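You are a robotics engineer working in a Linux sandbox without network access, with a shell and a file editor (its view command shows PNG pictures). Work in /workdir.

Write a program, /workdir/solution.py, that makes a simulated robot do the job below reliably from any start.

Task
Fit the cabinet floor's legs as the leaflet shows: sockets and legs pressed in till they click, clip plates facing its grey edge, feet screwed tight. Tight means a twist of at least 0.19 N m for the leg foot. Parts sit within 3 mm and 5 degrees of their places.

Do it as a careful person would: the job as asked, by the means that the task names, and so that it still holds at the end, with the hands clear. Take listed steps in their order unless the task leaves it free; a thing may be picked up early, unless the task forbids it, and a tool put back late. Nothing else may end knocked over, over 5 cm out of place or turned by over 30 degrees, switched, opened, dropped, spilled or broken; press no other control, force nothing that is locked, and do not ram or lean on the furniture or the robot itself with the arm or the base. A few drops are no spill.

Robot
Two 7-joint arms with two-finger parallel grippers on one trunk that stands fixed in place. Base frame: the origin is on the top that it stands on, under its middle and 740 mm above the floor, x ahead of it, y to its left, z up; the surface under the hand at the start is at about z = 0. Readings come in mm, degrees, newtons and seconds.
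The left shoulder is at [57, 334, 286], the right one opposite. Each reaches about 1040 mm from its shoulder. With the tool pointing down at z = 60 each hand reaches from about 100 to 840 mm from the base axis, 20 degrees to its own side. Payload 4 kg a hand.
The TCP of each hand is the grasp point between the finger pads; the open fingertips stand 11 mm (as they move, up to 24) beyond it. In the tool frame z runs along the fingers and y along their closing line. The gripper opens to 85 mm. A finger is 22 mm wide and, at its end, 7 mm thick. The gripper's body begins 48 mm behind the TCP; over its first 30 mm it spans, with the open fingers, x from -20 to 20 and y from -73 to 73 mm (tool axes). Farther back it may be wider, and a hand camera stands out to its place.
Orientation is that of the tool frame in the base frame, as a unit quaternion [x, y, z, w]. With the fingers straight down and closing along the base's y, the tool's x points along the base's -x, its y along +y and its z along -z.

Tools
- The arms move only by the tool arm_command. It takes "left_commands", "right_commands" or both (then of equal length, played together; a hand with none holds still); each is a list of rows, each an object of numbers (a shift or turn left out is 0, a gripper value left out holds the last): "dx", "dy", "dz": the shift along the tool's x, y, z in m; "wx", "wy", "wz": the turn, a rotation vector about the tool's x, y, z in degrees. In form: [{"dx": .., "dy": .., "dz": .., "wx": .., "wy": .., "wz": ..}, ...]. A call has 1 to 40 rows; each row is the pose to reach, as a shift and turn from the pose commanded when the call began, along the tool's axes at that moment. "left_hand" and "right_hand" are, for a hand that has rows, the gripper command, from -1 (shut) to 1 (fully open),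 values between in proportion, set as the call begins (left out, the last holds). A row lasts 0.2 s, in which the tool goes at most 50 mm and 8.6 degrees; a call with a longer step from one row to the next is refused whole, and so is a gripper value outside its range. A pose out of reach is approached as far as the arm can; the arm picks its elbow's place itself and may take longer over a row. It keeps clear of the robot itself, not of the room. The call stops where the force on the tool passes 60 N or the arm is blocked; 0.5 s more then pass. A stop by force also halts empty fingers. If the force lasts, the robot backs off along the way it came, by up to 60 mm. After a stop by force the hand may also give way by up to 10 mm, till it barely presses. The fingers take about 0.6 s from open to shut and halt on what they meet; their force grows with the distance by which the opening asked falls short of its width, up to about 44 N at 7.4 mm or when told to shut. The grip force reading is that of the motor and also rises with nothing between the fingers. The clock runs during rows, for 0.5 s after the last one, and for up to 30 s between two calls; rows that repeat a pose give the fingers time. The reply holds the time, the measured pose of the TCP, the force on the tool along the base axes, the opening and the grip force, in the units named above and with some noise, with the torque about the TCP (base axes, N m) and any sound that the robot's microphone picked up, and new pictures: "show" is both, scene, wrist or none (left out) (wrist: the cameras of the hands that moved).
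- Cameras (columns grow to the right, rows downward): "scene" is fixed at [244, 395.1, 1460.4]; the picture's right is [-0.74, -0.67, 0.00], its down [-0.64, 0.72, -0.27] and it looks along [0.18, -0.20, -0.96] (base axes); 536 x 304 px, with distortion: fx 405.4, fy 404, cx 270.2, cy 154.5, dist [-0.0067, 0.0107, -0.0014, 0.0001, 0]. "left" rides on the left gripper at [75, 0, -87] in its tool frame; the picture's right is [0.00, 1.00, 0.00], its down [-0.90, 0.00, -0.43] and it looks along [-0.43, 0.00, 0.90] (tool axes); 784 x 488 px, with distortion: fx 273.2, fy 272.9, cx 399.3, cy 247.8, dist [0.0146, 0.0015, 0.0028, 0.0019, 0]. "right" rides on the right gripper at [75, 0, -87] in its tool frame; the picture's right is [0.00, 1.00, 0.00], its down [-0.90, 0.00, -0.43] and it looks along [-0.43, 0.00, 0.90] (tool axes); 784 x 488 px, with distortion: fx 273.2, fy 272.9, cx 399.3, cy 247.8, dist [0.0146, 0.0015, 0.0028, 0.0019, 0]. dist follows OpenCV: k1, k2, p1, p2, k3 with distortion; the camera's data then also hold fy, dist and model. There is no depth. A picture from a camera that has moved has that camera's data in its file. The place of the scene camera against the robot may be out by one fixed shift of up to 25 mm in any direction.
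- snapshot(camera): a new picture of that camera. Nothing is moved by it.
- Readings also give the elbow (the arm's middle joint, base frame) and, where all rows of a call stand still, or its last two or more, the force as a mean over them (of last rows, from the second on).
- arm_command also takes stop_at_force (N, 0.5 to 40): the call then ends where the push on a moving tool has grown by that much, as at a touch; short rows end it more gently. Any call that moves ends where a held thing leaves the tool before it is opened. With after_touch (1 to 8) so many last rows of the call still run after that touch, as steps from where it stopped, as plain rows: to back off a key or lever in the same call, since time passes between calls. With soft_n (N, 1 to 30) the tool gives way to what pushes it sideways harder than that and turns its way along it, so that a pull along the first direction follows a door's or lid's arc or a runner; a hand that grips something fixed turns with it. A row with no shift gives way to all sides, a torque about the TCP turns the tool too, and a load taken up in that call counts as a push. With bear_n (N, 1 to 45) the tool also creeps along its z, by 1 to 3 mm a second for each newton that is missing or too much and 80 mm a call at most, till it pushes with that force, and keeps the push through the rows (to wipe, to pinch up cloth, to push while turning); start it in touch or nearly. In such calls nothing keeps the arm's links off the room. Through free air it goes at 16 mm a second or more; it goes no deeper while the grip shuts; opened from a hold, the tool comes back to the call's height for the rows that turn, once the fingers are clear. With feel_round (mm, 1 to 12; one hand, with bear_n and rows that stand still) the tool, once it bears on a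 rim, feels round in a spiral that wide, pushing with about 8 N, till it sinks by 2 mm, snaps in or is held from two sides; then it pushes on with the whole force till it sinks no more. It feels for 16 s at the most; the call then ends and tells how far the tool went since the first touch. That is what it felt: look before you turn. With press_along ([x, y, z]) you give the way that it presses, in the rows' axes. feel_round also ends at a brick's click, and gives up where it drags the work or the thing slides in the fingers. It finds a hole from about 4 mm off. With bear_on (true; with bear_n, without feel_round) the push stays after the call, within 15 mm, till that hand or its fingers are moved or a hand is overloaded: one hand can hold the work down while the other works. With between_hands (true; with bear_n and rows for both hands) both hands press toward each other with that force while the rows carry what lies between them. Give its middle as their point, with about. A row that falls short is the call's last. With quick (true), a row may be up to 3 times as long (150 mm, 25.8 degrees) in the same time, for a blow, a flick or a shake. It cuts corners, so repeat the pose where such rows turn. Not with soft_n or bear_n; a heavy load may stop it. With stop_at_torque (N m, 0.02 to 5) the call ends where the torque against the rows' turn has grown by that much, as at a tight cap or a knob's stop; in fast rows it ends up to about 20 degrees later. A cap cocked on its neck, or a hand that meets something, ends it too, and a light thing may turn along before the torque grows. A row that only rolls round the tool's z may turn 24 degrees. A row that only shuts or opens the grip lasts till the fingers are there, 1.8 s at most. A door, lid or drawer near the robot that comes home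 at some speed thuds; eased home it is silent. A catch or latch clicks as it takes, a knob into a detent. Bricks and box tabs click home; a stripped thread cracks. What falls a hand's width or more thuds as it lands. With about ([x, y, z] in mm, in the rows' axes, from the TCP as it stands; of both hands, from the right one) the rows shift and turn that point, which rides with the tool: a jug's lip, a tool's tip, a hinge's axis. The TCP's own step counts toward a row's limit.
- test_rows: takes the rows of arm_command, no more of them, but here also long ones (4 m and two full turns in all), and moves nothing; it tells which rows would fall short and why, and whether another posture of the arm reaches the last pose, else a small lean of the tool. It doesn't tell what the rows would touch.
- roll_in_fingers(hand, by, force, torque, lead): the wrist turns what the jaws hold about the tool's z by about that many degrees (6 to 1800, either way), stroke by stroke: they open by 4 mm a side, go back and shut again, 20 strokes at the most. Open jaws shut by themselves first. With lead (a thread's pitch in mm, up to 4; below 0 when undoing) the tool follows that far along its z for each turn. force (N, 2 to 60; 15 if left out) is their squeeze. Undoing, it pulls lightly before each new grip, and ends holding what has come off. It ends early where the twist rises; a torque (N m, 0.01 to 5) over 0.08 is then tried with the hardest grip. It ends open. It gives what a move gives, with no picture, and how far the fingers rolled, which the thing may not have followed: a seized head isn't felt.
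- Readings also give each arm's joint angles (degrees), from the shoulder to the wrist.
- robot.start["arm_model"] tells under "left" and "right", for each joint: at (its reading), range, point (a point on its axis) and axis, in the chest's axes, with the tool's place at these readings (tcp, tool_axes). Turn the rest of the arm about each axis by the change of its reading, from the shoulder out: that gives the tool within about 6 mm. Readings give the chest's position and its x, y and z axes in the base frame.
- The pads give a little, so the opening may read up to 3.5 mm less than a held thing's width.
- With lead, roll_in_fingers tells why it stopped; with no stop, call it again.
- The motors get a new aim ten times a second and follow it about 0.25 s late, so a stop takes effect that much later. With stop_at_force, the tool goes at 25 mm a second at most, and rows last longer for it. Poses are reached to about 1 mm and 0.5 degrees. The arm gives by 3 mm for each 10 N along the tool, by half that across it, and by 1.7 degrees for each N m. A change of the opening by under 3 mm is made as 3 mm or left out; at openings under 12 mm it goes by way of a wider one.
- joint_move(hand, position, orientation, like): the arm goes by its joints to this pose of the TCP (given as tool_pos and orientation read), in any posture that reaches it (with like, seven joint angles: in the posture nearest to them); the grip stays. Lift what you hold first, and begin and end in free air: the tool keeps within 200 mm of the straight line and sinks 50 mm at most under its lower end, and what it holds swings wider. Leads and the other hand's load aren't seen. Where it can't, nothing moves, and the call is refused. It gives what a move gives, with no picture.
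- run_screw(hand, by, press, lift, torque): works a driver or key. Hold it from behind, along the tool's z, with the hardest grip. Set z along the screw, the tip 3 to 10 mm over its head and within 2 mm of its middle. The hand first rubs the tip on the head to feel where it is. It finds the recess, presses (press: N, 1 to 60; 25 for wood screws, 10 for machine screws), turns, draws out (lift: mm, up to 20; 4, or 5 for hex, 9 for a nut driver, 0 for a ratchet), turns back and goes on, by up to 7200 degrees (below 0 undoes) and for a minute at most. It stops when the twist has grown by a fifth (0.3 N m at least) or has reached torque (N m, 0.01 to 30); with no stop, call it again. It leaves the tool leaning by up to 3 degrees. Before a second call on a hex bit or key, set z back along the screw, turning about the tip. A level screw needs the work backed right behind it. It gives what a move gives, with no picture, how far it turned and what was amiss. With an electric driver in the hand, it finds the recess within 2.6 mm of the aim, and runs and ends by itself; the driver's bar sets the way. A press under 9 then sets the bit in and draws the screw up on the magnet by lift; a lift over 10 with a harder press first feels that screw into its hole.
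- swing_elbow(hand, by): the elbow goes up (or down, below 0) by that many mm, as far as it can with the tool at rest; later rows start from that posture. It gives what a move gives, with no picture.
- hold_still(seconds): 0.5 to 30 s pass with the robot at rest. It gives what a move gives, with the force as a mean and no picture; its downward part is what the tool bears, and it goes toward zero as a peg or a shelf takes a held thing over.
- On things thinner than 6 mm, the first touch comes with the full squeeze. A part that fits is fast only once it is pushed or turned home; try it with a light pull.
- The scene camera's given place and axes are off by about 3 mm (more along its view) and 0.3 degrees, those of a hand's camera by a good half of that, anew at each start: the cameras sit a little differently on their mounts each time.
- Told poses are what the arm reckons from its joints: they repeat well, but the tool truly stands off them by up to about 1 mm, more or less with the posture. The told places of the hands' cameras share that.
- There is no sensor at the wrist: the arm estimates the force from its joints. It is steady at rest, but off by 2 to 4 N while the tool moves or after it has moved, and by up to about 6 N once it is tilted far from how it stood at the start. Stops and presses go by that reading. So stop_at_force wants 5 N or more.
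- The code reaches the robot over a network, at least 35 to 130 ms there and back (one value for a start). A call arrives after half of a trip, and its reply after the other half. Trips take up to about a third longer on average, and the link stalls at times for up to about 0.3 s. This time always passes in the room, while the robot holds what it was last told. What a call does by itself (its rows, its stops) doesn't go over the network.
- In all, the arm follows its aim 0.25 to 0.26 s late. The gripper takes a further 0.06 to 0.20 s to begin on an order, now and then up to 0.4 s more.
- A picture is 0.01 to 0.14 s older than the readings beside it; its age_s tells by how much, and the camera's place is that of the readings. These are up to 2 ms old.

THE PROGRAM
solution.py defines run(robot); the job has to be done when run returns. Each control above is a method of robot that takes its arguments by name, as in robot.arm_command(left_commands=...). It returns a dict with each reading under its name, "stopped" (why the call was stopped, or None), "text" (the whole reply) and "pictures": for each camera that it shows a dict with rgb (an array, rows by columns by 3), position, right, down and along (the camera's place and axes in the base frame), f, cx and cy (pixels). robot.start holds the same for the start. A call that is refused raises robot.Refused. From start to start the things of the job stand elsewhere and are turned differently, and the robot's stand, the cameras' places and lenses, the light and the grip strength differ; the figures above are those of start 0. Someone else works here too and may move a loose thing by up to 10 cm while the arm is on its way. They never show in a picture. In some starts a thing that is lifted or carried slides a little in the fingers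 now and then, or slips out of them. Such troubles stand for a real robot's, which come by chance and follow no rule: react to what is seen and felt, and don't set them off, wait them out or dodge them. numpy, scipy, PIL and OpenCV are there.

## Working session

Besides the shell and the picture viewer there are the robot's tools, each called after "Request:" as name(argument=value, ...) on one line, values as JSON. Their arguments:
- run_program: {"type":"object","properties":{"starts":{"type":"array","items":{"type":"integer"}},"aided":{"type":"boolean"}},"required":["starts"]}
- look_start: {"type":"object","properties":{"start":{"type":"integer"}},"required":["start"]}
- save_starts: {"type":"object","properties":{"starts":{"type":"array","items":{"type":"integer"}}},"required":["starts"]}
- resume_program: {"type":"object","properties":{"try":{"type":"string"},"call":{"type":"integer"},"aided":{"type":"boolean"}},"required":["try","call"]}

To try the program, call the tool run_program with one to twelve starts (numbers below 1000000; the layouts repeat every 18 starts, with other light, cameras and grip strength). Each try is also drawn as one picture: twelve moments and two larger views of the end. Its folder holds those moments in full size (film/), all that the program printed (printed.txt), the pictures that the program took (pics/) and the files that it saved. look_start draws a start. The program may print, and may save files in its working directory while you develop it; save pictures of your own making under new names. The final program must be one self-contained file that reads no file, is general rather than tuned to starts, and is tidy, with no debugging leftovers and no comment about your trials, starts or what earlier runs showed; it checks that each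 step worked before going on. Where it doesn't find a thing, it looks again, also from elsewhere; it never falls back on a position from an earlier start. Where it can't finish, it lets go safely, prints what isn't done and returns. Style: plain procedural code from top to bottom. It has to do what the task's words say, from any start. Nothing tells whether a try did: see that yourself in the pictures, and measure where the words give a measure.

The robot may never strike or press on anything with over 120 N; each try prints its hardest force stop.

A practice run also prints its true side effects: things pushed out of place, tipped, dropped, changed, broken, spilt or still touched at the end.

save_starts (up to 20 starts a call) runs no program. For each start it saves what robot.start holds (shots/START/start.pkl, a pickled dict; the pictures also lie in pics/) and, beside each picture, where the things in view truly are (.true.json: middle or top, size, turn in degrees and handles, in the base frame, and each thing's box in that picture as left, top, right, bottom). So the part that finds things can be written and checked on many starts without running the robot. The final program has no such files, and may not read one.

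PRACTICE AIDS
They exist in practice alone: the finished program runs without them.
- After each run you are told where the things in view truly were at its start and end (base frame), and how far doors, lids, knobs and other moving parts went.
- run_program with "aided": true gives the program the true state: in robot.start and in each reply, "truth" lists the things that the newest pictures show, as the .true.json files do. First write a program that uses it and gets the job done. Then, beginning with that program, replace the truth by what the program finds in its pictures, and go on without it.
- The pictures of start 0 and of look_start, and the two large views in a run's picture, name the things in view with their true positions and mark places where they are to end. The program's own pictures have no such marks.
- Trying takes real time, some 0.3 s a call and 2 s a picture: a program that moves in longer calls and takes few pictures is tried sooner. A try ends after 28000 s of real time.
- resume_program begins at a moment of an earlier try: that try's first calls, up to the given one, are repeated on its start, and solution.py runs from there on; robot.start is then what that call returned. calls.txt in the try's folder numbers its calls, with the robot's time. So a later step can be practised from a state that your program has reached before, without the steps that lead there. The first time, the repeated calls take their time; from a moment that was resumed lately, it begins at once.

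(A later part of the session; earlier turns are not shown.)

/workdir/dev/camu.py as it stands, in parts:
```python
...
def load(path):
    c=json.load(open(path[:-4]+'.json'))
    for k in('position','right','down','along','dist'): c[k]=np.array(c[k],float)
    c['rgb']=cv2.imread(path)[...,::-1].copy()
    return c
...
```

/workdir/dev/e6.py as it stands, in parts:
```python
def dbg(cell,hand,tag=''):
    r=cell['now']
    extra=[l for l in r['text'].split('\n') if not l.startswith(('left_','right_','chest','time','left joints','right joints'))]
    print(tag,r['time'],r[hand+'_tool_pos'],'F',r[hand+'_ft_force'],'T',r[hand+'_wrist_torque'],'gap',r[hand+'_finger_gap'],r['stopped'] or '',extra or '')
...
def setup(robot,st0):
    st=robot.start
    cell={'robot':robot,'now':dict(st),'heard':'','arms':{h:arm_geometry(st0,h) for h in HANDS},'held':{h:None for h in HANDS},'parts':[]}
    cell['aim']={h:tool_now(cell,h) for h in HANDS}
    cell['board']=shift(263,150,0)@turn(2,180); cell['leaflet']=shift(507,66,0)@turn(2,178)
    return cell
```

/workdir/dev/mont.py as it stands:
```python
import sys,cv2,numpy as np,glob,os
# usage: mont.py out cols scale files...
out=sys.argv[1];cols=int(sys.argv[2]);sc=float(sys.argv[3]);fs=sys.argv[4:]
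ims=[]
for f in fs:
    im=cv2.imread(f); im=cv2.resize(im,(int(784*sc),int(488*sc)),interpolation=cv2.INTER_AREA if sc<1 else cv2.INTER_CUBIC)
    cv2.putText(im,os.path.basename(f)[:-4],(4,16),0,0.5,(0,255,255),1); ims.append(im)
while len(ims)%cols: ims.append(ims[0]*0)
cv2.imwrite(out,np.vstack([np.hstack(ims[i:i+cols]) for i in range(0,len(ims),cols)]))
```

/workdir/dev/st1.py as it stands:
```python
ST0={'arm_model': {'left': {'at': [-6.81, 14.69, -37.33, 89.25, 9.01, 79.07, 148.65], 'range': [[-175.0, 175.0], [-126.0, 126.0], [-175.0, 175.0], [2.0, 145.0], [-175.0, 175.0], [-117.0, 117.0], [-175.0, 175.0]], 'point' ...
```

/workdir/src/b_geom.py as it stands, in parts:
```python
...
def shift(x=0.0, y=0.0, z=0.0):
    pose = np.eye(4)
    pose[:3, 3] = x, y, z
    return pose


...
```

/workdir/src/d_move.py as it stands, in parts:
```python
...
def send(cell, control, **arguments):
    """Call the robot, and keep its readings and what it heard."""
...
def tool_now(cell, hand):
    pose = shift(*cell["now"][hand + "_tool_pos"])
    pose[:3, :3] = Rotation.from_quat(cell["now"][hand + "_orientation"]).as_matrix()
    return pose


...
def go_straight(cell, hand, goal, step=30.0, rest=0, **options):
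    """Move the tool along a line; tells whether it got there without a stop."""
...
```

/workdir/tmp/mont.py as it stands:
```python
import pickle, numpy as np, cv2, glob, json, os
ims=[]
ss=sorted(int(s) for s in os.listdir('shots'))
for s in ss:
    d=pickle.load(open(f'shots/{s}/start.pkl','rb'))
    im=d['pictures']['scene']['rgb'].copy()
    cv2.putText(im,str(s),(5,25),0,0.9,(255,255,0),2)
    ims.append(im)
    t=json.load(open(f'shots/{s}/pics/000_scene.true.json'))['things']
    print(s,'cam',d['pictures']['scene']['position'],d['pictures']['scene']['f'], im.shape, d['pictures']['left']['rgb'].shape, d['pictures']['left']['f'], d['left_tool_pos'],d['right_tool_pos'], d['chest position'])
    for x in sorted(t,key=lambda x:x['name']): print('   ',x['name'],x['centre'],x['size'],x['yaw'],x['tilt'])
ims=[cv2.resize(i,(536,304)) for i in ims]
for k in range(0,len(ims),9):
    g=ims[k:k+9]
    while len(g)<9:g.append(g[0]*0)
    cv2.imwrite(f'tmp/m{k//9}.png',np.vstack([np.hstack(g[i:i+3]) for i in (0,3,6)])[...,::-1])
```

```bash
cd /workdir && cut -c1-170 runs/011_start1/log.txt | sed -n 1,42p | sed "s/'like.*]}//" 
```

```text
1 t4 joint right { -> [239.3, -541.6, 395.9] F [1.2, -0.1, 0.9] Tz 0.06 gap 85.2 q [-52, -5, -2, 95, 0, 90, 144] 
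2 t6 joint left { -> [427.6, 122.9, 119.2] F [0.1, -0.7, -1.3] Tz 0.16 gap 85.2 q [28, 29, -2, 107, 1, 44, 150] 
3 t8 arm_c left {'n': 4, 'to': [0.0, 0.1, 82.5, 0.0, -0.0, 0.0]} -> [427.9, 123.4, 37.3] F [-1.0, -0.9, -1.0] Tz 0.02 gap 85.2 q [27, 38, -2, 111, 3, 31, 148] 
4 t10 arm_c left {'left_hand': -1.0, 'n': 1, 'to': [0, 0, 0, 0, 0, 0]} -> [428.0, 123.4, 37.6] F [-1.1, -1.0, -0.7] Tz 0.0 gap 40.8 q [27, 38, -2, 111, 3, 31, 148] 
5 t11 arm_c left {'n': 3, 'to': [0.0, 0.0, -82.5, 0.0, 0.0, 0.0]} -> [428.3, 123.3, 120.1] F [0.4, -1.6, -1.2] Tz -0.06 gap 40.3 q [27, 29, -2, 107, 2, 44, 149] 
6 t12 joint left { -> [327.9, 15.0, 120.3] F [0.1, -0.1, -1.5] Tz 0.04 gap 40.3 q [47, 28, -3, 108, 2, 44, 143] 
7 t14 arm_c left {'n': 3, 'to': [0.0, 0.1, 56.0, -0.0, 0.0, 0.0]} -> [327.8, 15.4, 63.6] F [-0.6, -1.4, -2.1] Tz 0.03 gap 40.3 q [47, 34, -4, 111, 3, 34, 142] 
8 t17 arm_c left {'stop_at_force': 8, 'n': 15, 'to': [0.0, 0.0, 22.0, -0.0, 0.0, 0.0]} -> [328.6, 14.8, 49.3] F [0.2, -0.9, 0.0] Tz 0.06 gap 40.3 q [47, 36, -4, 112, 4, 3
9 t18 arm_c left {'n': 5, 'to': [0.6, 0.0, 8.3, -0.0, -0.1, 0.2]} -> [328.8, 14.5, 49.0] F [-0.3, 1.0, 16.3] Tz 0.08 gap 40.3 q [47, 36, -4, 112, 4, 32, 142] 
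10 t19 arm_c left {'n': 3, 'to': [0.0, 0.0, 2.0, -0.0, 0.0, 0.0]} -> [329.0, 14.4, 49.0] F [-1.3, 2.0, 20.9] Tz 0.07 gap 40.3 q [47, 36, -4, 112, 4, 32, 142] 
11 t21 arm_c left {'n': 3, 'to': [0.0, 0.0, 2.0, -0.0, 0.0, 0.0]} -> [329.1, 14.4, 48.9] F [-2.2, 2.9, 25.3] Tz 0.08 gap 40.3 q [47, 36, -4, 112, 4, 31, 142] 
12 t22 arm_c left {'n': 3, 'to': [0.0, 0.0, 2.0, -0.0, 0.0, 0.0]} -> [328.8, 15.0, 47.9] F [-3.0, 4.2, 28.1] Tz 0.05 gap 40.3 q [47, 36, -4, 112, 4, 31, 142] ['heard: sna
13 t22 arm_c left {'n': 1, 'to': [0.0, 0.0, -13.0, -0.0, 0.0, 0.0]} -> [328.8, 15.1, 47.9] F [2.2, -3.1, -1.5] Tz 0.07 gap 40.3 q [47, 36, -4, 112, 5, 31, 142] 
14 t24 arm_c left {'left_hand': 0.41, 'n': 1, 'to': [0, 0, 0, 0, 0, 0]} -> [327.6, 15.6, 47.8] F [0.3, -2.2, -1.0] Tz 0.1 gap 59.5 q [47, 36, -4, 112, 5, 31, 142] 
15 t25 arm_c left {'n': 3, 'to': [0.0, 0.0, -72.0, -0.0, 0.0, 0.0]} -> [326.9, 14.8, 119.8] F [-0.1, -1.3, -2.1] Tz 0.01 gap 59.5 q [45, 28, -6, 109, 4, 43, 142] 
16 t28 joint left { -> [432.0, 335.5, 264.4] F [0.6, -1.3, -0.9] Tz -0.03 gap 59.5 q [-2, 12, -3, 102, 2, 67, 142] 
17 t30 joint left { -> [238.9, 541.9, 395.8] F [0.0, -1.0, -0.5] Tz -0.07 gap 59.5 q [-46, -5, 3, 95, 0, 90, 142] 
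18 t32 arm_c right {'right_hand': 0.17, 'n': 1, 'to': [0, 0, 0, 0, 0, 0]} -> [239.6, -541.6, 395.8] F [1.0, -0.4, 0.9] Tz -0.03 gap 50.4 q [-52, -5, -2, 95, 0, 90, 144] 
19 t34 joint right { -> [329.1, -399.6, 232.2] F [-1.7, -0.9, 1.3] Tz -0.03 gap 49.9 q [-26, 21, -17, 102, 6, 82, 15
20 t36 joint right { -> [241.4, -236.3, 107.7] F [-0.8, -1.3, 2.7] Tz 0.02 gap 49.9 q [1, 46, -31, 110, 11, 74, 157] 
21 t37 arm_c right {'n': 4, 'to': [-56.5, -0.0, 56.5, -0.0, -0.0, 0.0]} -> [241.5, -236.4, 28.0] F [-0.9, 0.9, 2.3] Tz 0.24 gap 49.9 q [4, 56, -27, 111, 15, 64, 156] 
22 t39 arm_c right {'right_hand': -1.0, 'n': 1, 'to': [0, 0, 0, 0, 0, 0]} -> [241.5, -236.4, 28.1] F [-0.9, 0.9, 2.6] Tz 0.24 gap 31.9 q [3, 56, -27, 111, 15, 64, 156] 
23 t40 arm_c right {'n': 3, 'to': [56.6, 0.0, -56.6, -0.0, 0.0, -0.0]} -> [241.9, -236.2, 108.6] F [-0.9, -0.4, 0.3] Tz 0.01 gap 31.9 q [0, 46, -32, 110, 11, 74, 156] 
24 t46 joint right { -> [257.4, -116.5, 124.2] F [-3.2, -0.5, 1.9] Tz 0.1 gap 31.9 q [11, 42, -17, 106, -16, 71, 58]
25 t51 joint right { -> [336.6, 6.2, 157.0] F [-3.6, 0.7, 1.1] Tz -0.03 gap 31.9 q [23, 39, 0, 101, -45, 69, -40] 
26 t52 arm_c right {'n': 3, 'to': [41.0, 0.2, 41.3, 0.0, -0.0, 0.0]} -> [336.5, 6.4, 98.8] F [-2.7, 1.6, 1.8] Tz 0.0 gap 31.9 q [22, 45, -1, 102, -47, 63, -34] 
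27 snap right
28 t57 arm_c right {'stop_at_force': 8, 'n': 24, 'to': [25.5, -0.0, 25.5, -0.0, 0.0, -0.0]} -> [337.1, 5.9, 73.0] F [-3.1, 0.7, 2.9] Tz -0.02 gap 31.9 q [22, 48, -2, 102,
29 snap right
30 t58 arm_c right {'right_hand': 0.17, 'n': 1, 'to': [0, 0, 0, 0, 0, 0]} -> [336.6, 6.9, 73.0] F [-3.6, 1.0, 2.2] Tz -0.22 gap 50.4 q [22, 48, -2, 102, -48, 60, -32] 
31 t60 arm_c right {'n': 3, 'to': [-14.2, -0.0, -84.1, -0.0, -0.0, 0.0]} -> [371.2, -28.9, 142.6] F [-3.2, 3.1, 2.4] Tz 0.05 gap 50.4 q [18, 42, 1, 97, -42, 72, -37] 
32 snap right
33 t61 arm_c right {'right_hand': -1.0, 'n': 1, 'to': [0, 0, 0, 0, 0, 0]} -> [371.0, -28.7, 142.3] F [-3.1, 2.9, 2.3] Tz 0.03 gap 0.0 q [18, 42, 1, 97, -42, 72, -37] 
34 t64 joint right { -> [327.9, 15.1, 190.2] F [0.0, -1.3, 0.2] Tz -0.03 gap 0.0 q [52, 24, 1, 99, 0, 57, -37] 
35 snap right
36 t65 arm_c right {'n': 3, 'to': [-0.1, 0.0, 52.0, -0.0, -0.0, 0.0]} -> [328.2, 15.3, 137.9] F [-0.9, -0.1, 2.0] Tz -0.12 gap 0.0 q [52, 29, 0, 103, 0, 49, -37] 
37 t66 arm_c right {'n': 3, 'to': [0.0, 0.0, 3.0, -0.0, 0.0, -0.0]} -> [328.3, 15.5, 135.0] F [-0.1, -0.1, 2.5] Tz -0.09 gap 0.0 q [52, 29, 0, 103, 0, 48, -37] 
38 t67 arm_c right {'n': 3, 'to': [0.0, 0.0, 2.0, -0.0, 0.0, -0.0]} -> [328.3, 15.6, 133.7] F [-0.5, -0.5, 4.3] Tz -0.09 gap 0.0 q [52, 29, 0, 103, 0, 48, -37] 
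39 t68 arm_c right {'n': 3, 'to': [0.0, 0.0, 2.0, -0.0, 0.0, -0.0]} -> [328.4, 15.9, 133.6] F [-1.4, -0.8, 8.8] Tz -0.16 gap 0.0 q [52, 29, 0, 103, 0, 48, -37] 
40 t70 arm_c right {'n': 3, 'to': [0.0, 0.0, 2.0, -0.0, 0.0, -0.0]} -> [328.4, 16.1, 133.5] F [-1.6, -0.7, 12.5] Tz -0.02 gap 0.0 q [52, 29, 0, 103, 0, 48, -37] 
41 t71 arm_c right {'n': 3, 'to': [0.0, 0.0, 2.0, -0.0, 0.0, -0.0]} -> [328.5, 16.0, 133.6] F [-1.9, -0.8, 16.2] Tz -0.01 gap 0.0 q [52, 29, 0, 103, 0, 48, -37] 
42 t72 arm_c right {'n': 3, 'to': [0.0, 0.0, 2.0, -0.0, 0.0, -0.0]} -> [328.7, 16.1, 133.6] F [-2.1, -1.1, 18.0] Tz -0.01 gap 0.0 q [52, 29, 0, 103, 0, 48, -37] 
```

```bash
cd /workdir && cat > dev/e9.py <<'E'
def run(robot):
    cell=setup(robot,ST0); H=[328,15]; A=np.array
    hand='left' if cell['now']['left_finger_gap']<45 else 'right'
    P0=tool_now(cell,hand)
    depth={40:20,32:32,53:25}[int(round(cell['now'][hand+'_finger_gap']))]
    def board():
        r=robot.snapshot(camera='scene')
        return [(t['centre'],list(t.values())[3]) for t in r['truth'] if np.hypot(t['centre'][0]-257,t['centre'][1]-150)<20]
    for off in ([1,0],[-1,0],[0,1.5],[0,-1.5],[2,0],[-2,0],[0,3],[-3,0]):
        P=shift(*off)@P0
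        go_straight(cell,hand,P,rest=1)
        go_straight(cell,hand,shift(0,0,-depth)@P,1.5,stop_at_force=8)
        r=cell['now']; print(off,np.round(A(r[hand+'_tool_pos'])-P0[:3,3],1),r[hand+'_ft_force'],board(),cell['heard'])
        go_straight(cell,hand,shift(0,0,P0[2,3]-cell['aim'][hand][2,3])@cell['aim'][hand])
    P=shift(-2.5,2.5)@P0
    go_straight(cell,hand,P,rest=1)
    go_straight(cell,hand,shift(0,0,-depth)@P,1.5,stop_at_force=8)
    r=cell['now']; print(np.round(A(r[hand+'_tool_pos'])-P0[:3,3],1))
    r=send(cell,'arm_command',**{hand+'_commands':[{}]*2},bear_n=8,feel_round=6,press_along=(-P0[2,:3]).tolist())
    print(np.round(A(r[hand+'_tool_pos'])-P0[:3,3],1),board()); dbg(cell,hand)
E
cat src/a_head.py src/b_geom.py src/c_room.py src/d_move.py dev/st1.py dev/e6.py dev/e9.py dev/logwrap.py > solution.py
```

```text
(no output)
```

Request:
resume_program(try="011_start1", call=7, aided=true)

```text
start 1: the program ran to its end; ended at 61 s after 36 calls; force stops 0; side effects: legs socket2 is still touched; picture: runs/014_start1/film.png
truly, at the start (base frame, mm): toe kick clip middle [352.0, 455.0, 9.0], turned -18.0 degrees; toe kick clip middle [280.0, 541.0, 9.0], turned -144.0 degrees; leg socket middle [173.0, 425.0, 18.0], turned -14.0 degrees; cabinet leg middle [283.0, -122.0, 16.0], turned -82.0 degrees; leg foot middle [160.0, -321.0, 21.0], turned -59.0 degrees; leg socket middle [160.0, 532.0, 18.0], turned 30.0 degrees; cabinet leg middle [451.0, 16.0, 16.0], turned -96.0 degrees; leg foot middle [109.0, -160.0, 21.0], turned -123.0 degrees; leg socket middle [428.0, 123.0, 18.0], turned 137.0 degrees; cabinet leg middle [343.0, -328.0, 16.0], turned 108.0 degrees; leg foot middle [423.0, -269.0, 21.0],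 turned 161.0 degrees; leg socket middle [-12.0, 241.0, 18.0], turned 29.0 degrees; cabinet leg middle [237.0, -238.0, 16.0], turned 17.0 degrees; leg foot middle [345.0, -152.0, 21.0], turned -32.0 degrees; leaflet middle [603.0, 63.0, 133.0], turned -92.0 degrees; cabinet floor middle [257.0, 150.0, 10.0], turned -90.0 degrees
truly, at the end (base frame, mm): toe kick clip middle [352.0, 455.0, 9.0], turned -18.0 degrees; toe kick clip middle [280.0, 541.0, 9.0], turned -144.0 degrees; cabinet leg middle [283.0, -122.0, 16.0], turned -82.0 degrees; leg foot middle [160.0, -321.0, 21.0], turned -59.0 degrees; leg socket middle [160.0, 532.0, 18.0], turned 30.0 degrees; cabinet leg middle [451.0, 16.0, 16.0], turned -96.0 degrees; leg foot middle [109.0, -160.0, 21.0], turned -123.0 degrees; leg socket middle [326.0, 15.0, 30.0], turned 120.0 degrees; cabinet leg middle [343.0, -328.0, 16.0], turned 108.0 degrees; leg foot middle [423.0, -269.0, 21.0], turned 161.0 degrees; leg socket middle [-12.0, 241.0, 18.0], turned 29.0 degrees; cabinet leg middle [237.0, -238.0, 16.0], turned 17.0 degrees; leg foot middle [345.0, -152.0, 21.0], turned -32.0 degrees; cabinet floor middle [256.0, 150.0, 10.0], turned -90.0 degrees; leaflet middle [603.0, 63.0, 133.0], turned -92.0 degrees
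[1, 0] [  1.2  -0.9 -14.6] [-0.6, -0.8, -1.2] [([257.0, 150.0, 10.0], -90.0)] 
[-1, 0] [-1.   0.3 -6.4] [-0.2, -0.1, 0.2] [([257.0, 150.0, 10.0], -90.0)] 
[0, 1.5] [ 0.2  1.5 -6.5] [0.7, -0.7, -1.1] [([257.0, 150.0, 10.0], -90.0)] 
[0, -1.5] [  0.7  -1.2 -14.6] [0.9, 0.7, 0.1] [([257.0, 150.0, 10.0], -90.0)] 
[2, 0] [  0.7  -0.9 -14.7] [0.6, -2.1, 0.5] [([257.0, 150.0, 10.0], -90.0)] 
[-2, 0] [ -0.5  -0.6 -14.3] [3.2, -3.1, 0.7] [([257.0, 150.0, 10.0], -90.0)] 
[0, 3] [-1.5  4.3 -6.6] [0.2, -0.7, -0.8] [([256.0, 150.0, 10.0], -90.0)] 
[-3, 0] [ -1.1  -1.  -14.4] [2.9, -1.2, 0.4] [([256.0, 150.0, 10.0], -90.0)] 
[-3.9  3.6 -6.4]
[ -1.6  -0.5 -14.7] [([256.0, 150.0, 10.0], -90.0)]
 60.5 [326.3, 15.1, 48.9] F [-0.2, -0.8, 1.1] T [0.0, -0.1, 0.13] gap 40.3 stopped in row 2 (left hand): it sank and bears again, or is held from two sides; the commanded pose is now the measured one ['the left tool went since the first touch: [2.3, -4.0, -8.3]', 'stopped in row 2 (left hand): it sank and bears again, or is held from two sides; the commanded pose is now the measured one']
```

Request:
resume_program(try="011_start1", call=26, aided=true)

```text
start 1: the program ran to its end; ended at 122 s after 36 calls; force stops 0; side effects: legs leg3 is still touched; picture: runs/015_start1/film.png
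truly, at the start (base frame, mm): toe kick clip middle [352.0, 455.0, 9.0], turned -18.0 degrees; toe kick clip middle [280.0, 541.0, 9.0], turned -144.0 degrees; leg socket middle [173.0, 425.0, 18.0], turned -14.0 degrees; cabinet leg middle [283.0, -122.0, 16.0], turned -82.0 degrees; leg foot middle [160.0, -321.0, 21.0], turned -59.0 degrees; leg socket middle [160.0, 532.0, 18.0], turned 30.0 degrees; cabinet leg middle [451.0, 16.0, 16.0], turned -96.0 degrees; leg foot middle [109.0, -160.0, 21.0], turned -123.0 degrees; leg socket middle [428.0, 123.0, 18.0], turned 137.0 degrees; cabinet leg middle [343.0, -328.0, 16.0], turned 108.0 degrees; leg foot middle [423.0, -269.0, 21.0], turned 161.0 degrees; leg socket middle [-12.0, 241.0, 18.0], turned 29.0 degrees; cabinet leg middle [237.0, -238.0, 16.0], turned 17.0 degrees; leg foot middle [345.0, -152.0, 21.0], turned -32.0 degrees; leaflet middle [603.0, 63.0, 133.0], turned -92.0 degrees; cabinet floor middle [257.0, 150.0, 10.0], turned -90.0 degrees
truly, at the end (base frame, mm): toe kick clip middle [352.0, 455.0, 9.0], turned -18.0 degrees; toe kick clip middle [280.0, 541.0, 9.0], turned -144.0 degrees; leg socket middle [173.0, 425.0, 18.0], turned -14.0 degrees; cabinet leg middle [283.0, -122.0, 16.0], turned -82.0 degrees; leg foot middle [160.0, -321.0, 21.0], turned -59.0 degrees; leg socket middle [160.0, 532.0, 18.0], turned 30.0 degrees; cabinet leg middle [451.0, 16.0, 16.0], turned -96.0 degrees; leg foot middle [109.0, -160.0, 21.0], turned -123.0 degrees; leg socket middle [322.0, 13.0, 29.0], turned 118.0 degrees; cabinet leg middle [343.0, -328.0, 16.0], turned 108.0 degrees; leg foot middle [423.0, -269.0, 21.0], turned 161.0 degrees; leg socket middle [-12.0, 241.0, 18.0], turned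 29.0 degrees; cabinet leg middle [322.0, 14.0, 69.0], turned -44.0 degrees; leg foot middle [345.0, -152.0, 21.0], turned -32.0 degrees; cabinet floor middle [253.0, 149.0, 10.0], turned -91.0 degrees; leaflet middle [603.0, 63.0, 133.0], turned -92.0 degrees
[1, 0] [  0.9  -0.6 -25.8] [-2.8, 2.2, 3.6] [([257.0, 150.0, 10.0], -90.0)] 
[-1, 0] [  0.4  -0.6 -25.7] [-0.3, 0.5, 3.6] [([257.0, 150.0, 10.0], -90.0)] 
[0, 1.5] [-0.5  1.6 -8. ] [-2.0, -0.8, 3.4] [([257.0, 150.0, 10.0], -90.0)] 
[0, -1.5] [ -0.4  -0.4 -25.4] [-2.0, 2.9, 4.3] [([257.0, 150.0, 10.0], -90.0)] 
[2, 0] [  0.6   0.2 -25.5] [-4.9, 0.1, 4.4] [([257.0, 150.0, 10.0], -90.0)] 
[-2, 0] [  0.4  -0.3 -25.6] [0.5, 1.7, 3.8] [([257.0, 150.0, 10.0], -90.0)] 
[0, 3] [-0.9  2.4 -6.6] [-1.5, 0.7, 2.3] [([257.0, 150.0, 10.0], -90.0)] 
[-3, 0] [ -1.3  -0.3 -25.3] [-1.0, 0.1, 4.3] [([256.0, 150.0, 10.0], -90.0)] 
[-2.5  1.5 -8.9]
[ -5.6  -1.5 -25.7] [([253.0, 149.0, 10.0], -91.0)]
 121.7 [330.8, 5.0, 73.2] F [-3.7, -8.3, 11.4] T [-0.29, -0.11, 0.12] gap 31.9  ['the right tool went since the first touch: [-4.2, -2.3, -0.4]']
```

Request:
resume_program(try="012_start1", call=104, aided=true)

```text
start 1: the program ran to its end; ended at 210 s after 36 calls; force stops 0; side effects: legs foot2 is still touched; picture: runs/016_start1/film.png
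truly, at the start (base frame, mm): toe kick clip middle [352.0, 455.0, 9.0], turned -18.0 degrees; toe kick clip middle [280.0, 541.0, 9.0], turned -144.0 degrees; leg socket middle [173.0, 425.0, 18.0], turned -14.0 degrees; cabinet leg middle [283.0, -122.0, 16.0], turned -82.0 degrees; leg foot middle [160.0, -321.0, 21.0], turned -59.0 degrees; leg socket middle [160.0, 532.0, 18.0], turned 30.0 degrees; cabinet leg middle [451.0, 16.0, 16.0], turned -96.0 degrees; leg foot middle [109.0, -160.0, 21.0], turned -123.0 degrees; leg socket middle [428.0, 123.0, 18.0], turned 137.0 degrees; cabinet leg middle [343.0, -328.0, 16.0], turned 108.0 degrees; leg foot middle [423.0, -269.0, 21.0], turned 161.0 degrees; leg socket middle [-12.0, 241.0, 18.0], turned 29.0 degrees; cabinet leg middle [237.0, -238.0, 16.0], turned 17.0 degrees; leg foot middle [345.0, -152.0, 21.0], turned -32.0 degrees; leaflet middle [603.0, 63.0, 133.0], turned -92.0 degrees; cabinet floor middle [257.0, 150.0, 10.0], turned -90.0 degrees
truly, at the end (base frame, mm): toe kick clip middle [324.0, 10.0, 56.0], turned -71.0 degrees; toe kick clip middle [280.0, 541.0, 9.0], turned -144.0 degrees; leg socket middle [173.0, 425.0, 18.0], turned -14.0 degrees; cabinet leg middle [283.0, -122.0, 16.0], turned -82.0 degrees; leg foot middle [160.0, -321.0, 21.0], turned -59.0 degrees; leg socket middle [160.0, 532.0, 18.0], turned 30.0 degrees; cabinet leg middle [451.0, 16.0, 16.0], turned -96.0 degrees; leg foot middle [109.0, -160.0, 21.0], turned -123.0 degrees; leg socket middle [331.0, 13.0, 29.0], turned 120.0 degrees; cabinet leg middle [343.0, -328.0, 16.0], turned 108.0 degrees; leg foot middle [331.0, 13.0, 113.0], turned -154.0 degrees; leg socket middle [-12.0, 241.0, 18.0], turned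 29.0 degrees; cabinet leg middle [331.0, 13.0, 67.0], turned -44.0 degrees; leg foot middle [345.0, -152.0, 21.0], turned -32.0 degrees; cabinet floor middle [259.0, 148.0, 10.0], turned -90.0 degrees; leaflet middle [603.0, 63.0, 133.0], turned -92.0 degrees
[1, 0] [  1.2   0.1 -23.1] [-0.1, -3.1, 6.7] [([257.0, 150.0, 10.0], -90.0)] 
[-1, 0] [-1.2 -0.1 -6. ] [-0.7, 0.8, 2.4] [([259.0, 148.0, 10.0], -90.0)] 
[0, 1.5] [ 0.1  1.9 -6. ] [-0.6, 0.2, 1.8] [([259.0, 148.0, 10.0], -90.0)] 
[0, -1.5] [ 0.2 -2.  -6.2] [-0.6, 0.2, 3.0] [([259.0, 148.0, 10.0], -90.0)] 
[2, 0] [ 2.7 -0.4 -8.9] [-0.5, -1.6, 3.1] [([259.0, 148.0, 10.0], -90.0)] 
[-2, 0] [-2.4  0.9 -5.8] [0.1, -0.9, 2.9] [([259.0, 148.0, 10.0], -90.0)] 
[0, 3] [-0.5  2.5 -5.8] [-1.7, -0.5, 2.3] [([259.0, 148.0, 10.0], -90.0)] 
[-3, 0] [-2.6  0.4 -6.1] [0.2, 0.3, 1.7] [([259.0, 148.0, 10.0], -90.0)] 
[-2.7  2.8 -6. ]
[  3.4  -2.1 -22.9] [([259.0, 148.0, 10.0], -90.0)]
 210.0 [331.3, 12.6, 137.2] F [-0.7, 0.4, 3.4] T [0.09, -0.23, -0.09] gap 52.8 stopped in row 2 (right hand): it sank and bears again, or is held from two sides; the commanded pose is now the measured one ['the right tool went since the first touch: [5.8, -5.2, -16.9]', 'stopped in row 2 (right hand): it sank and bears again, or is held from two sides; the commanded pose is now the measured one']
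```

```bash
cd /workdir && ls shots/3/pics; python3 dev/mont.py tmp/a.png 3 0.62 shots/0/pics/*left.png shots/3/pics/*right.png shots/4/pics/*left.png shots/5/pics/*right.png shots/6/pics/*left.png shots/7/pics/*right.png shots/8/pics/*left.png shots/9/pics/*right.png shots/10/pics/*left.png shots/12/pics/*right.png shots/13/pics/*left.png shots/14/pics/*right.png
```

```text
000_left.json
000_left.png
000_left.true.json
000_right.json
000_right.png
000_right.true.json
000_scene.json
000_scene.png
000_scene.true.json
```

View /workdir/tmp/a.png

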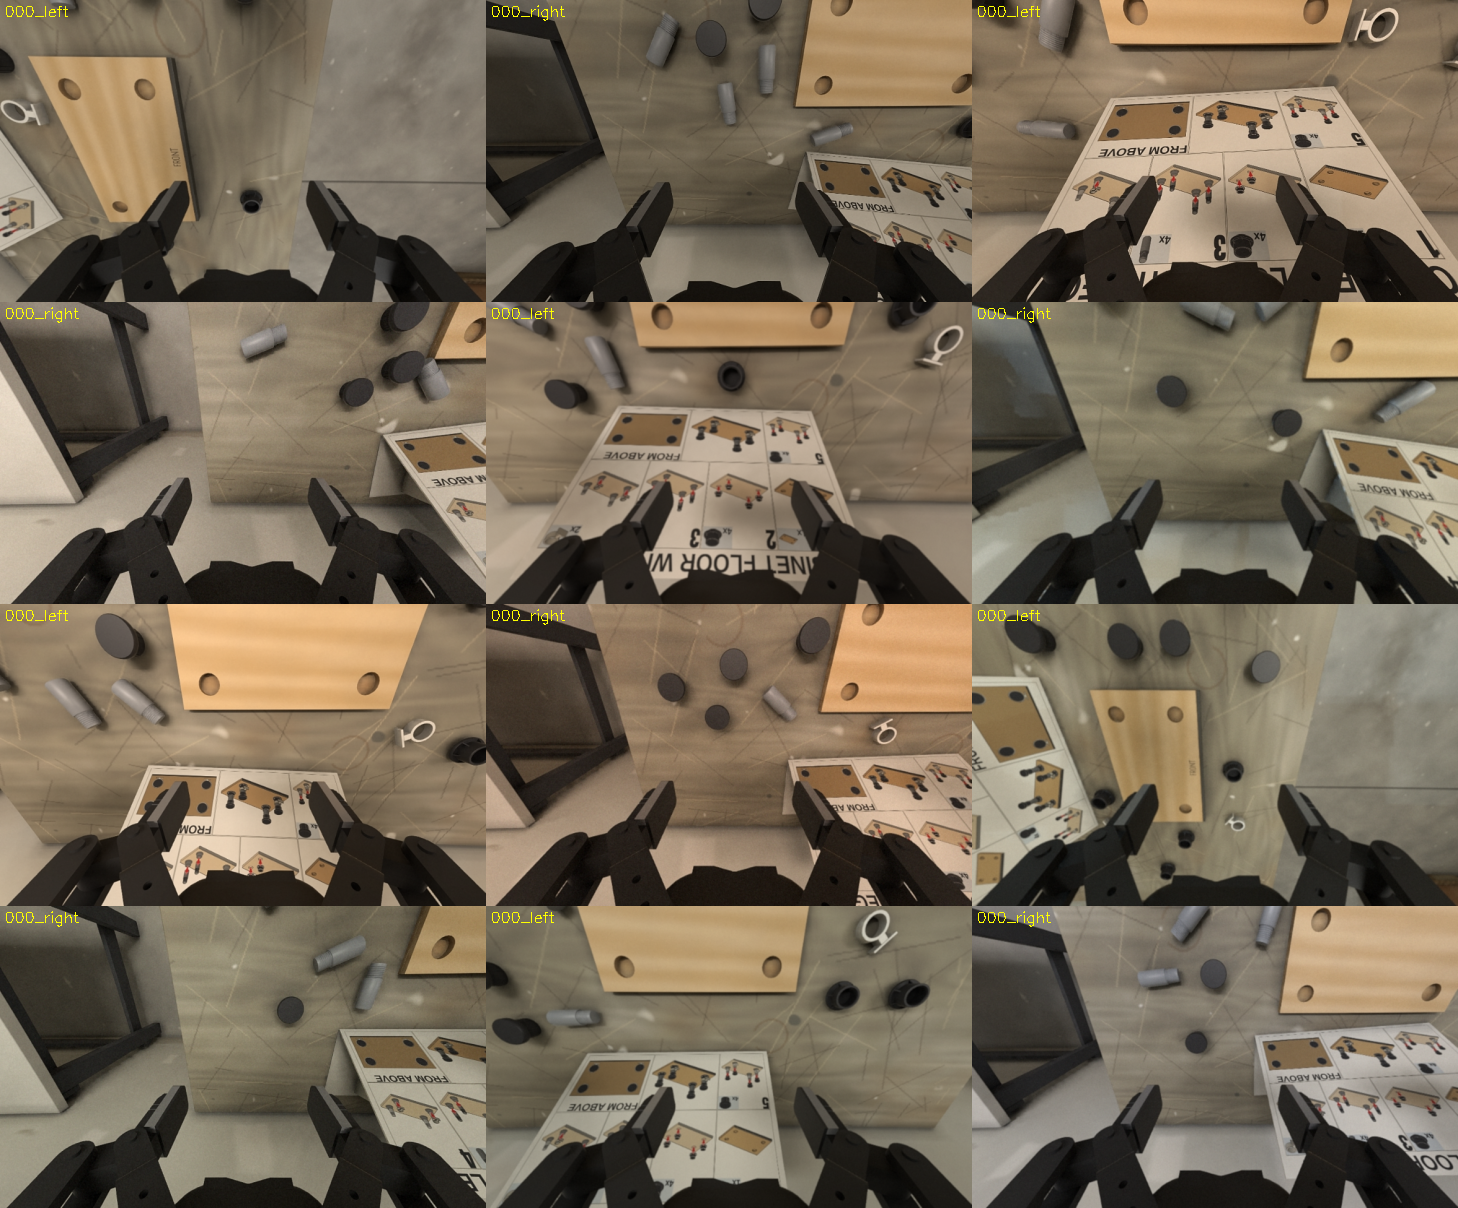

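```bash
cd /workdir && head -c 900 shots/3/pics/000_right.true.json; echo; python3 - <<'E'
import pickle,json,glob
s=pickle.load(open('shots/3/start.pkl','rb'))
print({k:(type(v).__name__) for k,v in s.items()})
print({k:(v if k!='rgb' else v.shape) for k,v in s['pictures']['left'].items()})
for S in [0,1,3,4,5,6,7,8,9,10,12,13,14,15,16,17]:
    s=pickle.load(open(f'shots/{S}/start.pkl','rb'))
    print(S,s['left_tool_pos'],s['right_tool_pos'],s['left_orientation'],[round(x) for x in s['left_joint angles']],[round(x) for x in s['right_joint angles']])
E
python3 dev/mont.py tmp/a.png 4 0.47 $(for s in 0 1 3 4 5 6 7 8 9 10 12 13 14 15 16 17; do echo shots/$s/pics/000_scene.png; done)
```

```text
{"time_s": 0.0, "things": [{"name": "toe kick clip", "centre": [387.0, 388.0, 9.0], "size": [42.0, 57.0, 18.0], "yaw": -17.0, "tilt": 0, "foot_top_z": [0.0, 18.0], "box": [803, 133, 815, 151]}, {"name": "toe kick clip", "centre": [157.0, 412.0, 9.0], "size": [42.0, 57.0, 18.0], "yaw": -71.0, "tilt": 0, "foot_top_z": [0.0, 18.0]}, {"name": "leg socket", "centre": [281.0, 407.0, 18.0], "size": [56.0, 56.0, 36.0], "yaw": -25.0, "tilt": 0, "foot_top_z": [0.0, 37.0]}, {"name": "cabinet leg", "centre": [301.0, -300.0, 16.0], "size": [32.0, 32.0, 84.0], "yaw": 146.0, "tilt": 90, "foot_top_z": [0.0, 32.0], "box": [258, 20, 312, 108]}, {"name": "leg foot", "centre": [25.0, -100.0, 21.0], "size": [54.0, 54.0, 41.0], "yaw": -155.0, "tilt": 0, "foot_top_z": [0.0, 41.0]}, {"name": "leg socket", "centre": [261.0, 592.0, 18.0], "size": [56.0, 56.0, 36.0], "yaw": 34.0, "tilt": 0, "foot_top_z": [0.0, 37.
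{'stopped': 'NoneType', 'text': 'str', 'time': 'float', 'left_tool_pos': 'list', 'left_orientation': 'list', 'left_ft_force': 'list', 'left_wrist_torque': 'list', 'left_finger_gap': 'float', 'left_grip_force': 'float', 'left_joint angles': 'list', 'left_elbow': 'list', 'right_tool_pos': 'list', 'right_orientation': 'list', 'right_ft_force': 'list', 'right_wrist_torque': 'list', 'right_finger_gap': 'float', 'right_grip_force': 'float', 'right_joint angles': 'list', 'right_elbow': 'list', 'chest position': 'list', 'chest axes': 'list', 'pictures': 'dict', 'arm_model': 'dict'}
{'position': array([361.6, 143.6, 405.3]), 'right': array([0.0012, 1.    , 0.0013]), 'down': array([ 0.9026, -0.0017,  0.4305]), 'along': array([ 4.305e-01,  6.000e-04, -9.026e-01]), 'f': 273.2, 'cx': 399.3, 'cy': 247.8, 'fy': 272.9, 'dist': array([0.0146, 0.0015, 0.0028, 0.0019, 0.    ]), 'model': 'radial', 'age_s': 0.04, 'rgb': (488, 784, 3)}
0 [464.4, 283.1, 252.3] [443.8, -121.6, 322.6] [0.0, 1.0, 0.0, 0.001] [-39, 33, -72, 96, 33, 75, 141] [3, 22, -37, 82, 13, 81, 140]
1 [422.1, 182.6, 325.8] [474.3, -266.6, 344.1] [0.0, 1.0, 0.0, 0.0] [-7, 15, -37, 89, 9, 79, 149] [-35, 30, -74, 81, 29, 90, 144]
3 [436.8, 143.8, 317.8] [428.6, -167.7, 311.3] [0.0, 1.0, 0.0, 0.0] [8, 17, -24, 86, 7, 79, 147] [-9, 18, -44, 89, 13, 78, 143]
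4 [536.1, 89.3, 257.0] [455.7, -296.3, 305.2] [0.0, 1.0, 0.0, 0.0] [12, 36, -28, 70, 16, 78, 141] [-45, 37, -86, 91, 37, 87, 137]
5 [535.8, 90.0, 242.9] [520.3, -437.1, 308.9] [0.0, 1.0, 0.0, 0.0] [11, 36, -28, 72, 17, 76, 141] [22, 30, 59, 79, -25, 85, -144]
6 [542.4, -15.0, 296.5] [443.0, -380.5, 326.7] [0.0, 1.0, 0.001, -0.001] [32, 42, -8, 47, 6, 91, 142] [47, 20, 76, 92, -20, 83, -149]
7 [512.6, 180.5, 242.4] [488.9, -238.6, 274.5] [0.0, 1.0, 0.0, 0.0] [-7, 32, -41, 84, 21, 72, 144] [-26, 31, -60, 88, 27, 77, 142]
8 [441.2, 133.1, 249.4] [480.8, -253.9, 252.4] [-0.002, 1.0, 0.0, -0.001] [6, 22, -29, 93, 12, 68, 142] [-25, 28, -53, 92, 23, 71, 148]
9 [417.0, 194.0, 286.5] [423.3, -179.4, 318.1] [-0.001, 1.0, 0.0, 0.0] [-5, 14, -33, 96, 8, 72, 151] [-12, 17, -46, 90, 12, 78, 145]
10 [414.9, 198.6, 312.9] [429.7, -162.1, 307.7] [0.0, 1.0, 0.0, 0.0] [-4, 12, -30, 93, 6, 76, 153] [-8, 19, -44, 89, 14, 77, 142]
12 [376.2, -2.5, 259.3] [453.1, -439.3, 309.5] [0.0, 1.0, 0.0, 0.0] [52, 23, 8, 87, -3, 70, 137] [27, 20, 59, 91, -17, 79, -146]
13 [474.1, 265.7, 287.8] [422.5, -181.1, 321.9] [0.0, 1.0, 0.001, 0.0] [-30, 27, -60, 89, 24, 77, 148] [-13, 17, -47, 90, 12, 79, 145]
14 [440.8, 130.8, 276.1] [424.4, -177.1, 337.6] [0.0, 1.0, 0.0, 0.0] [1, 23, -38, 89, 15, 73, 139] [-12, 17, -46, 87, 12, 82, 145]
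15 [539.6, 65.7, 333.9] [428.2, -334.9, 271.2] [-0.001, 1.0, 0.0, 0.0] [19, 36, -22, 54, 13, 92, 143] [-128, -46, -77, 100, -45, 92, -125]
16 [439.0, 135.9, 321.5] [465.1, -281.9, 271.5] [0.001, 1.0, 0.0, 0.001] [5, 19, -32, 84, 10, 80, 144] [-41, 40, -84, 93, 40, 84, 133]
17 [465.5, 280.4, 348.5] [444.2, -119.1, 294.4] [-0.001, 1.0, 0.001, 0.0] [-39, 31, -78, 82, 30, 91, 144] [4, 23, -37, 85, 14, 76, 138]
```

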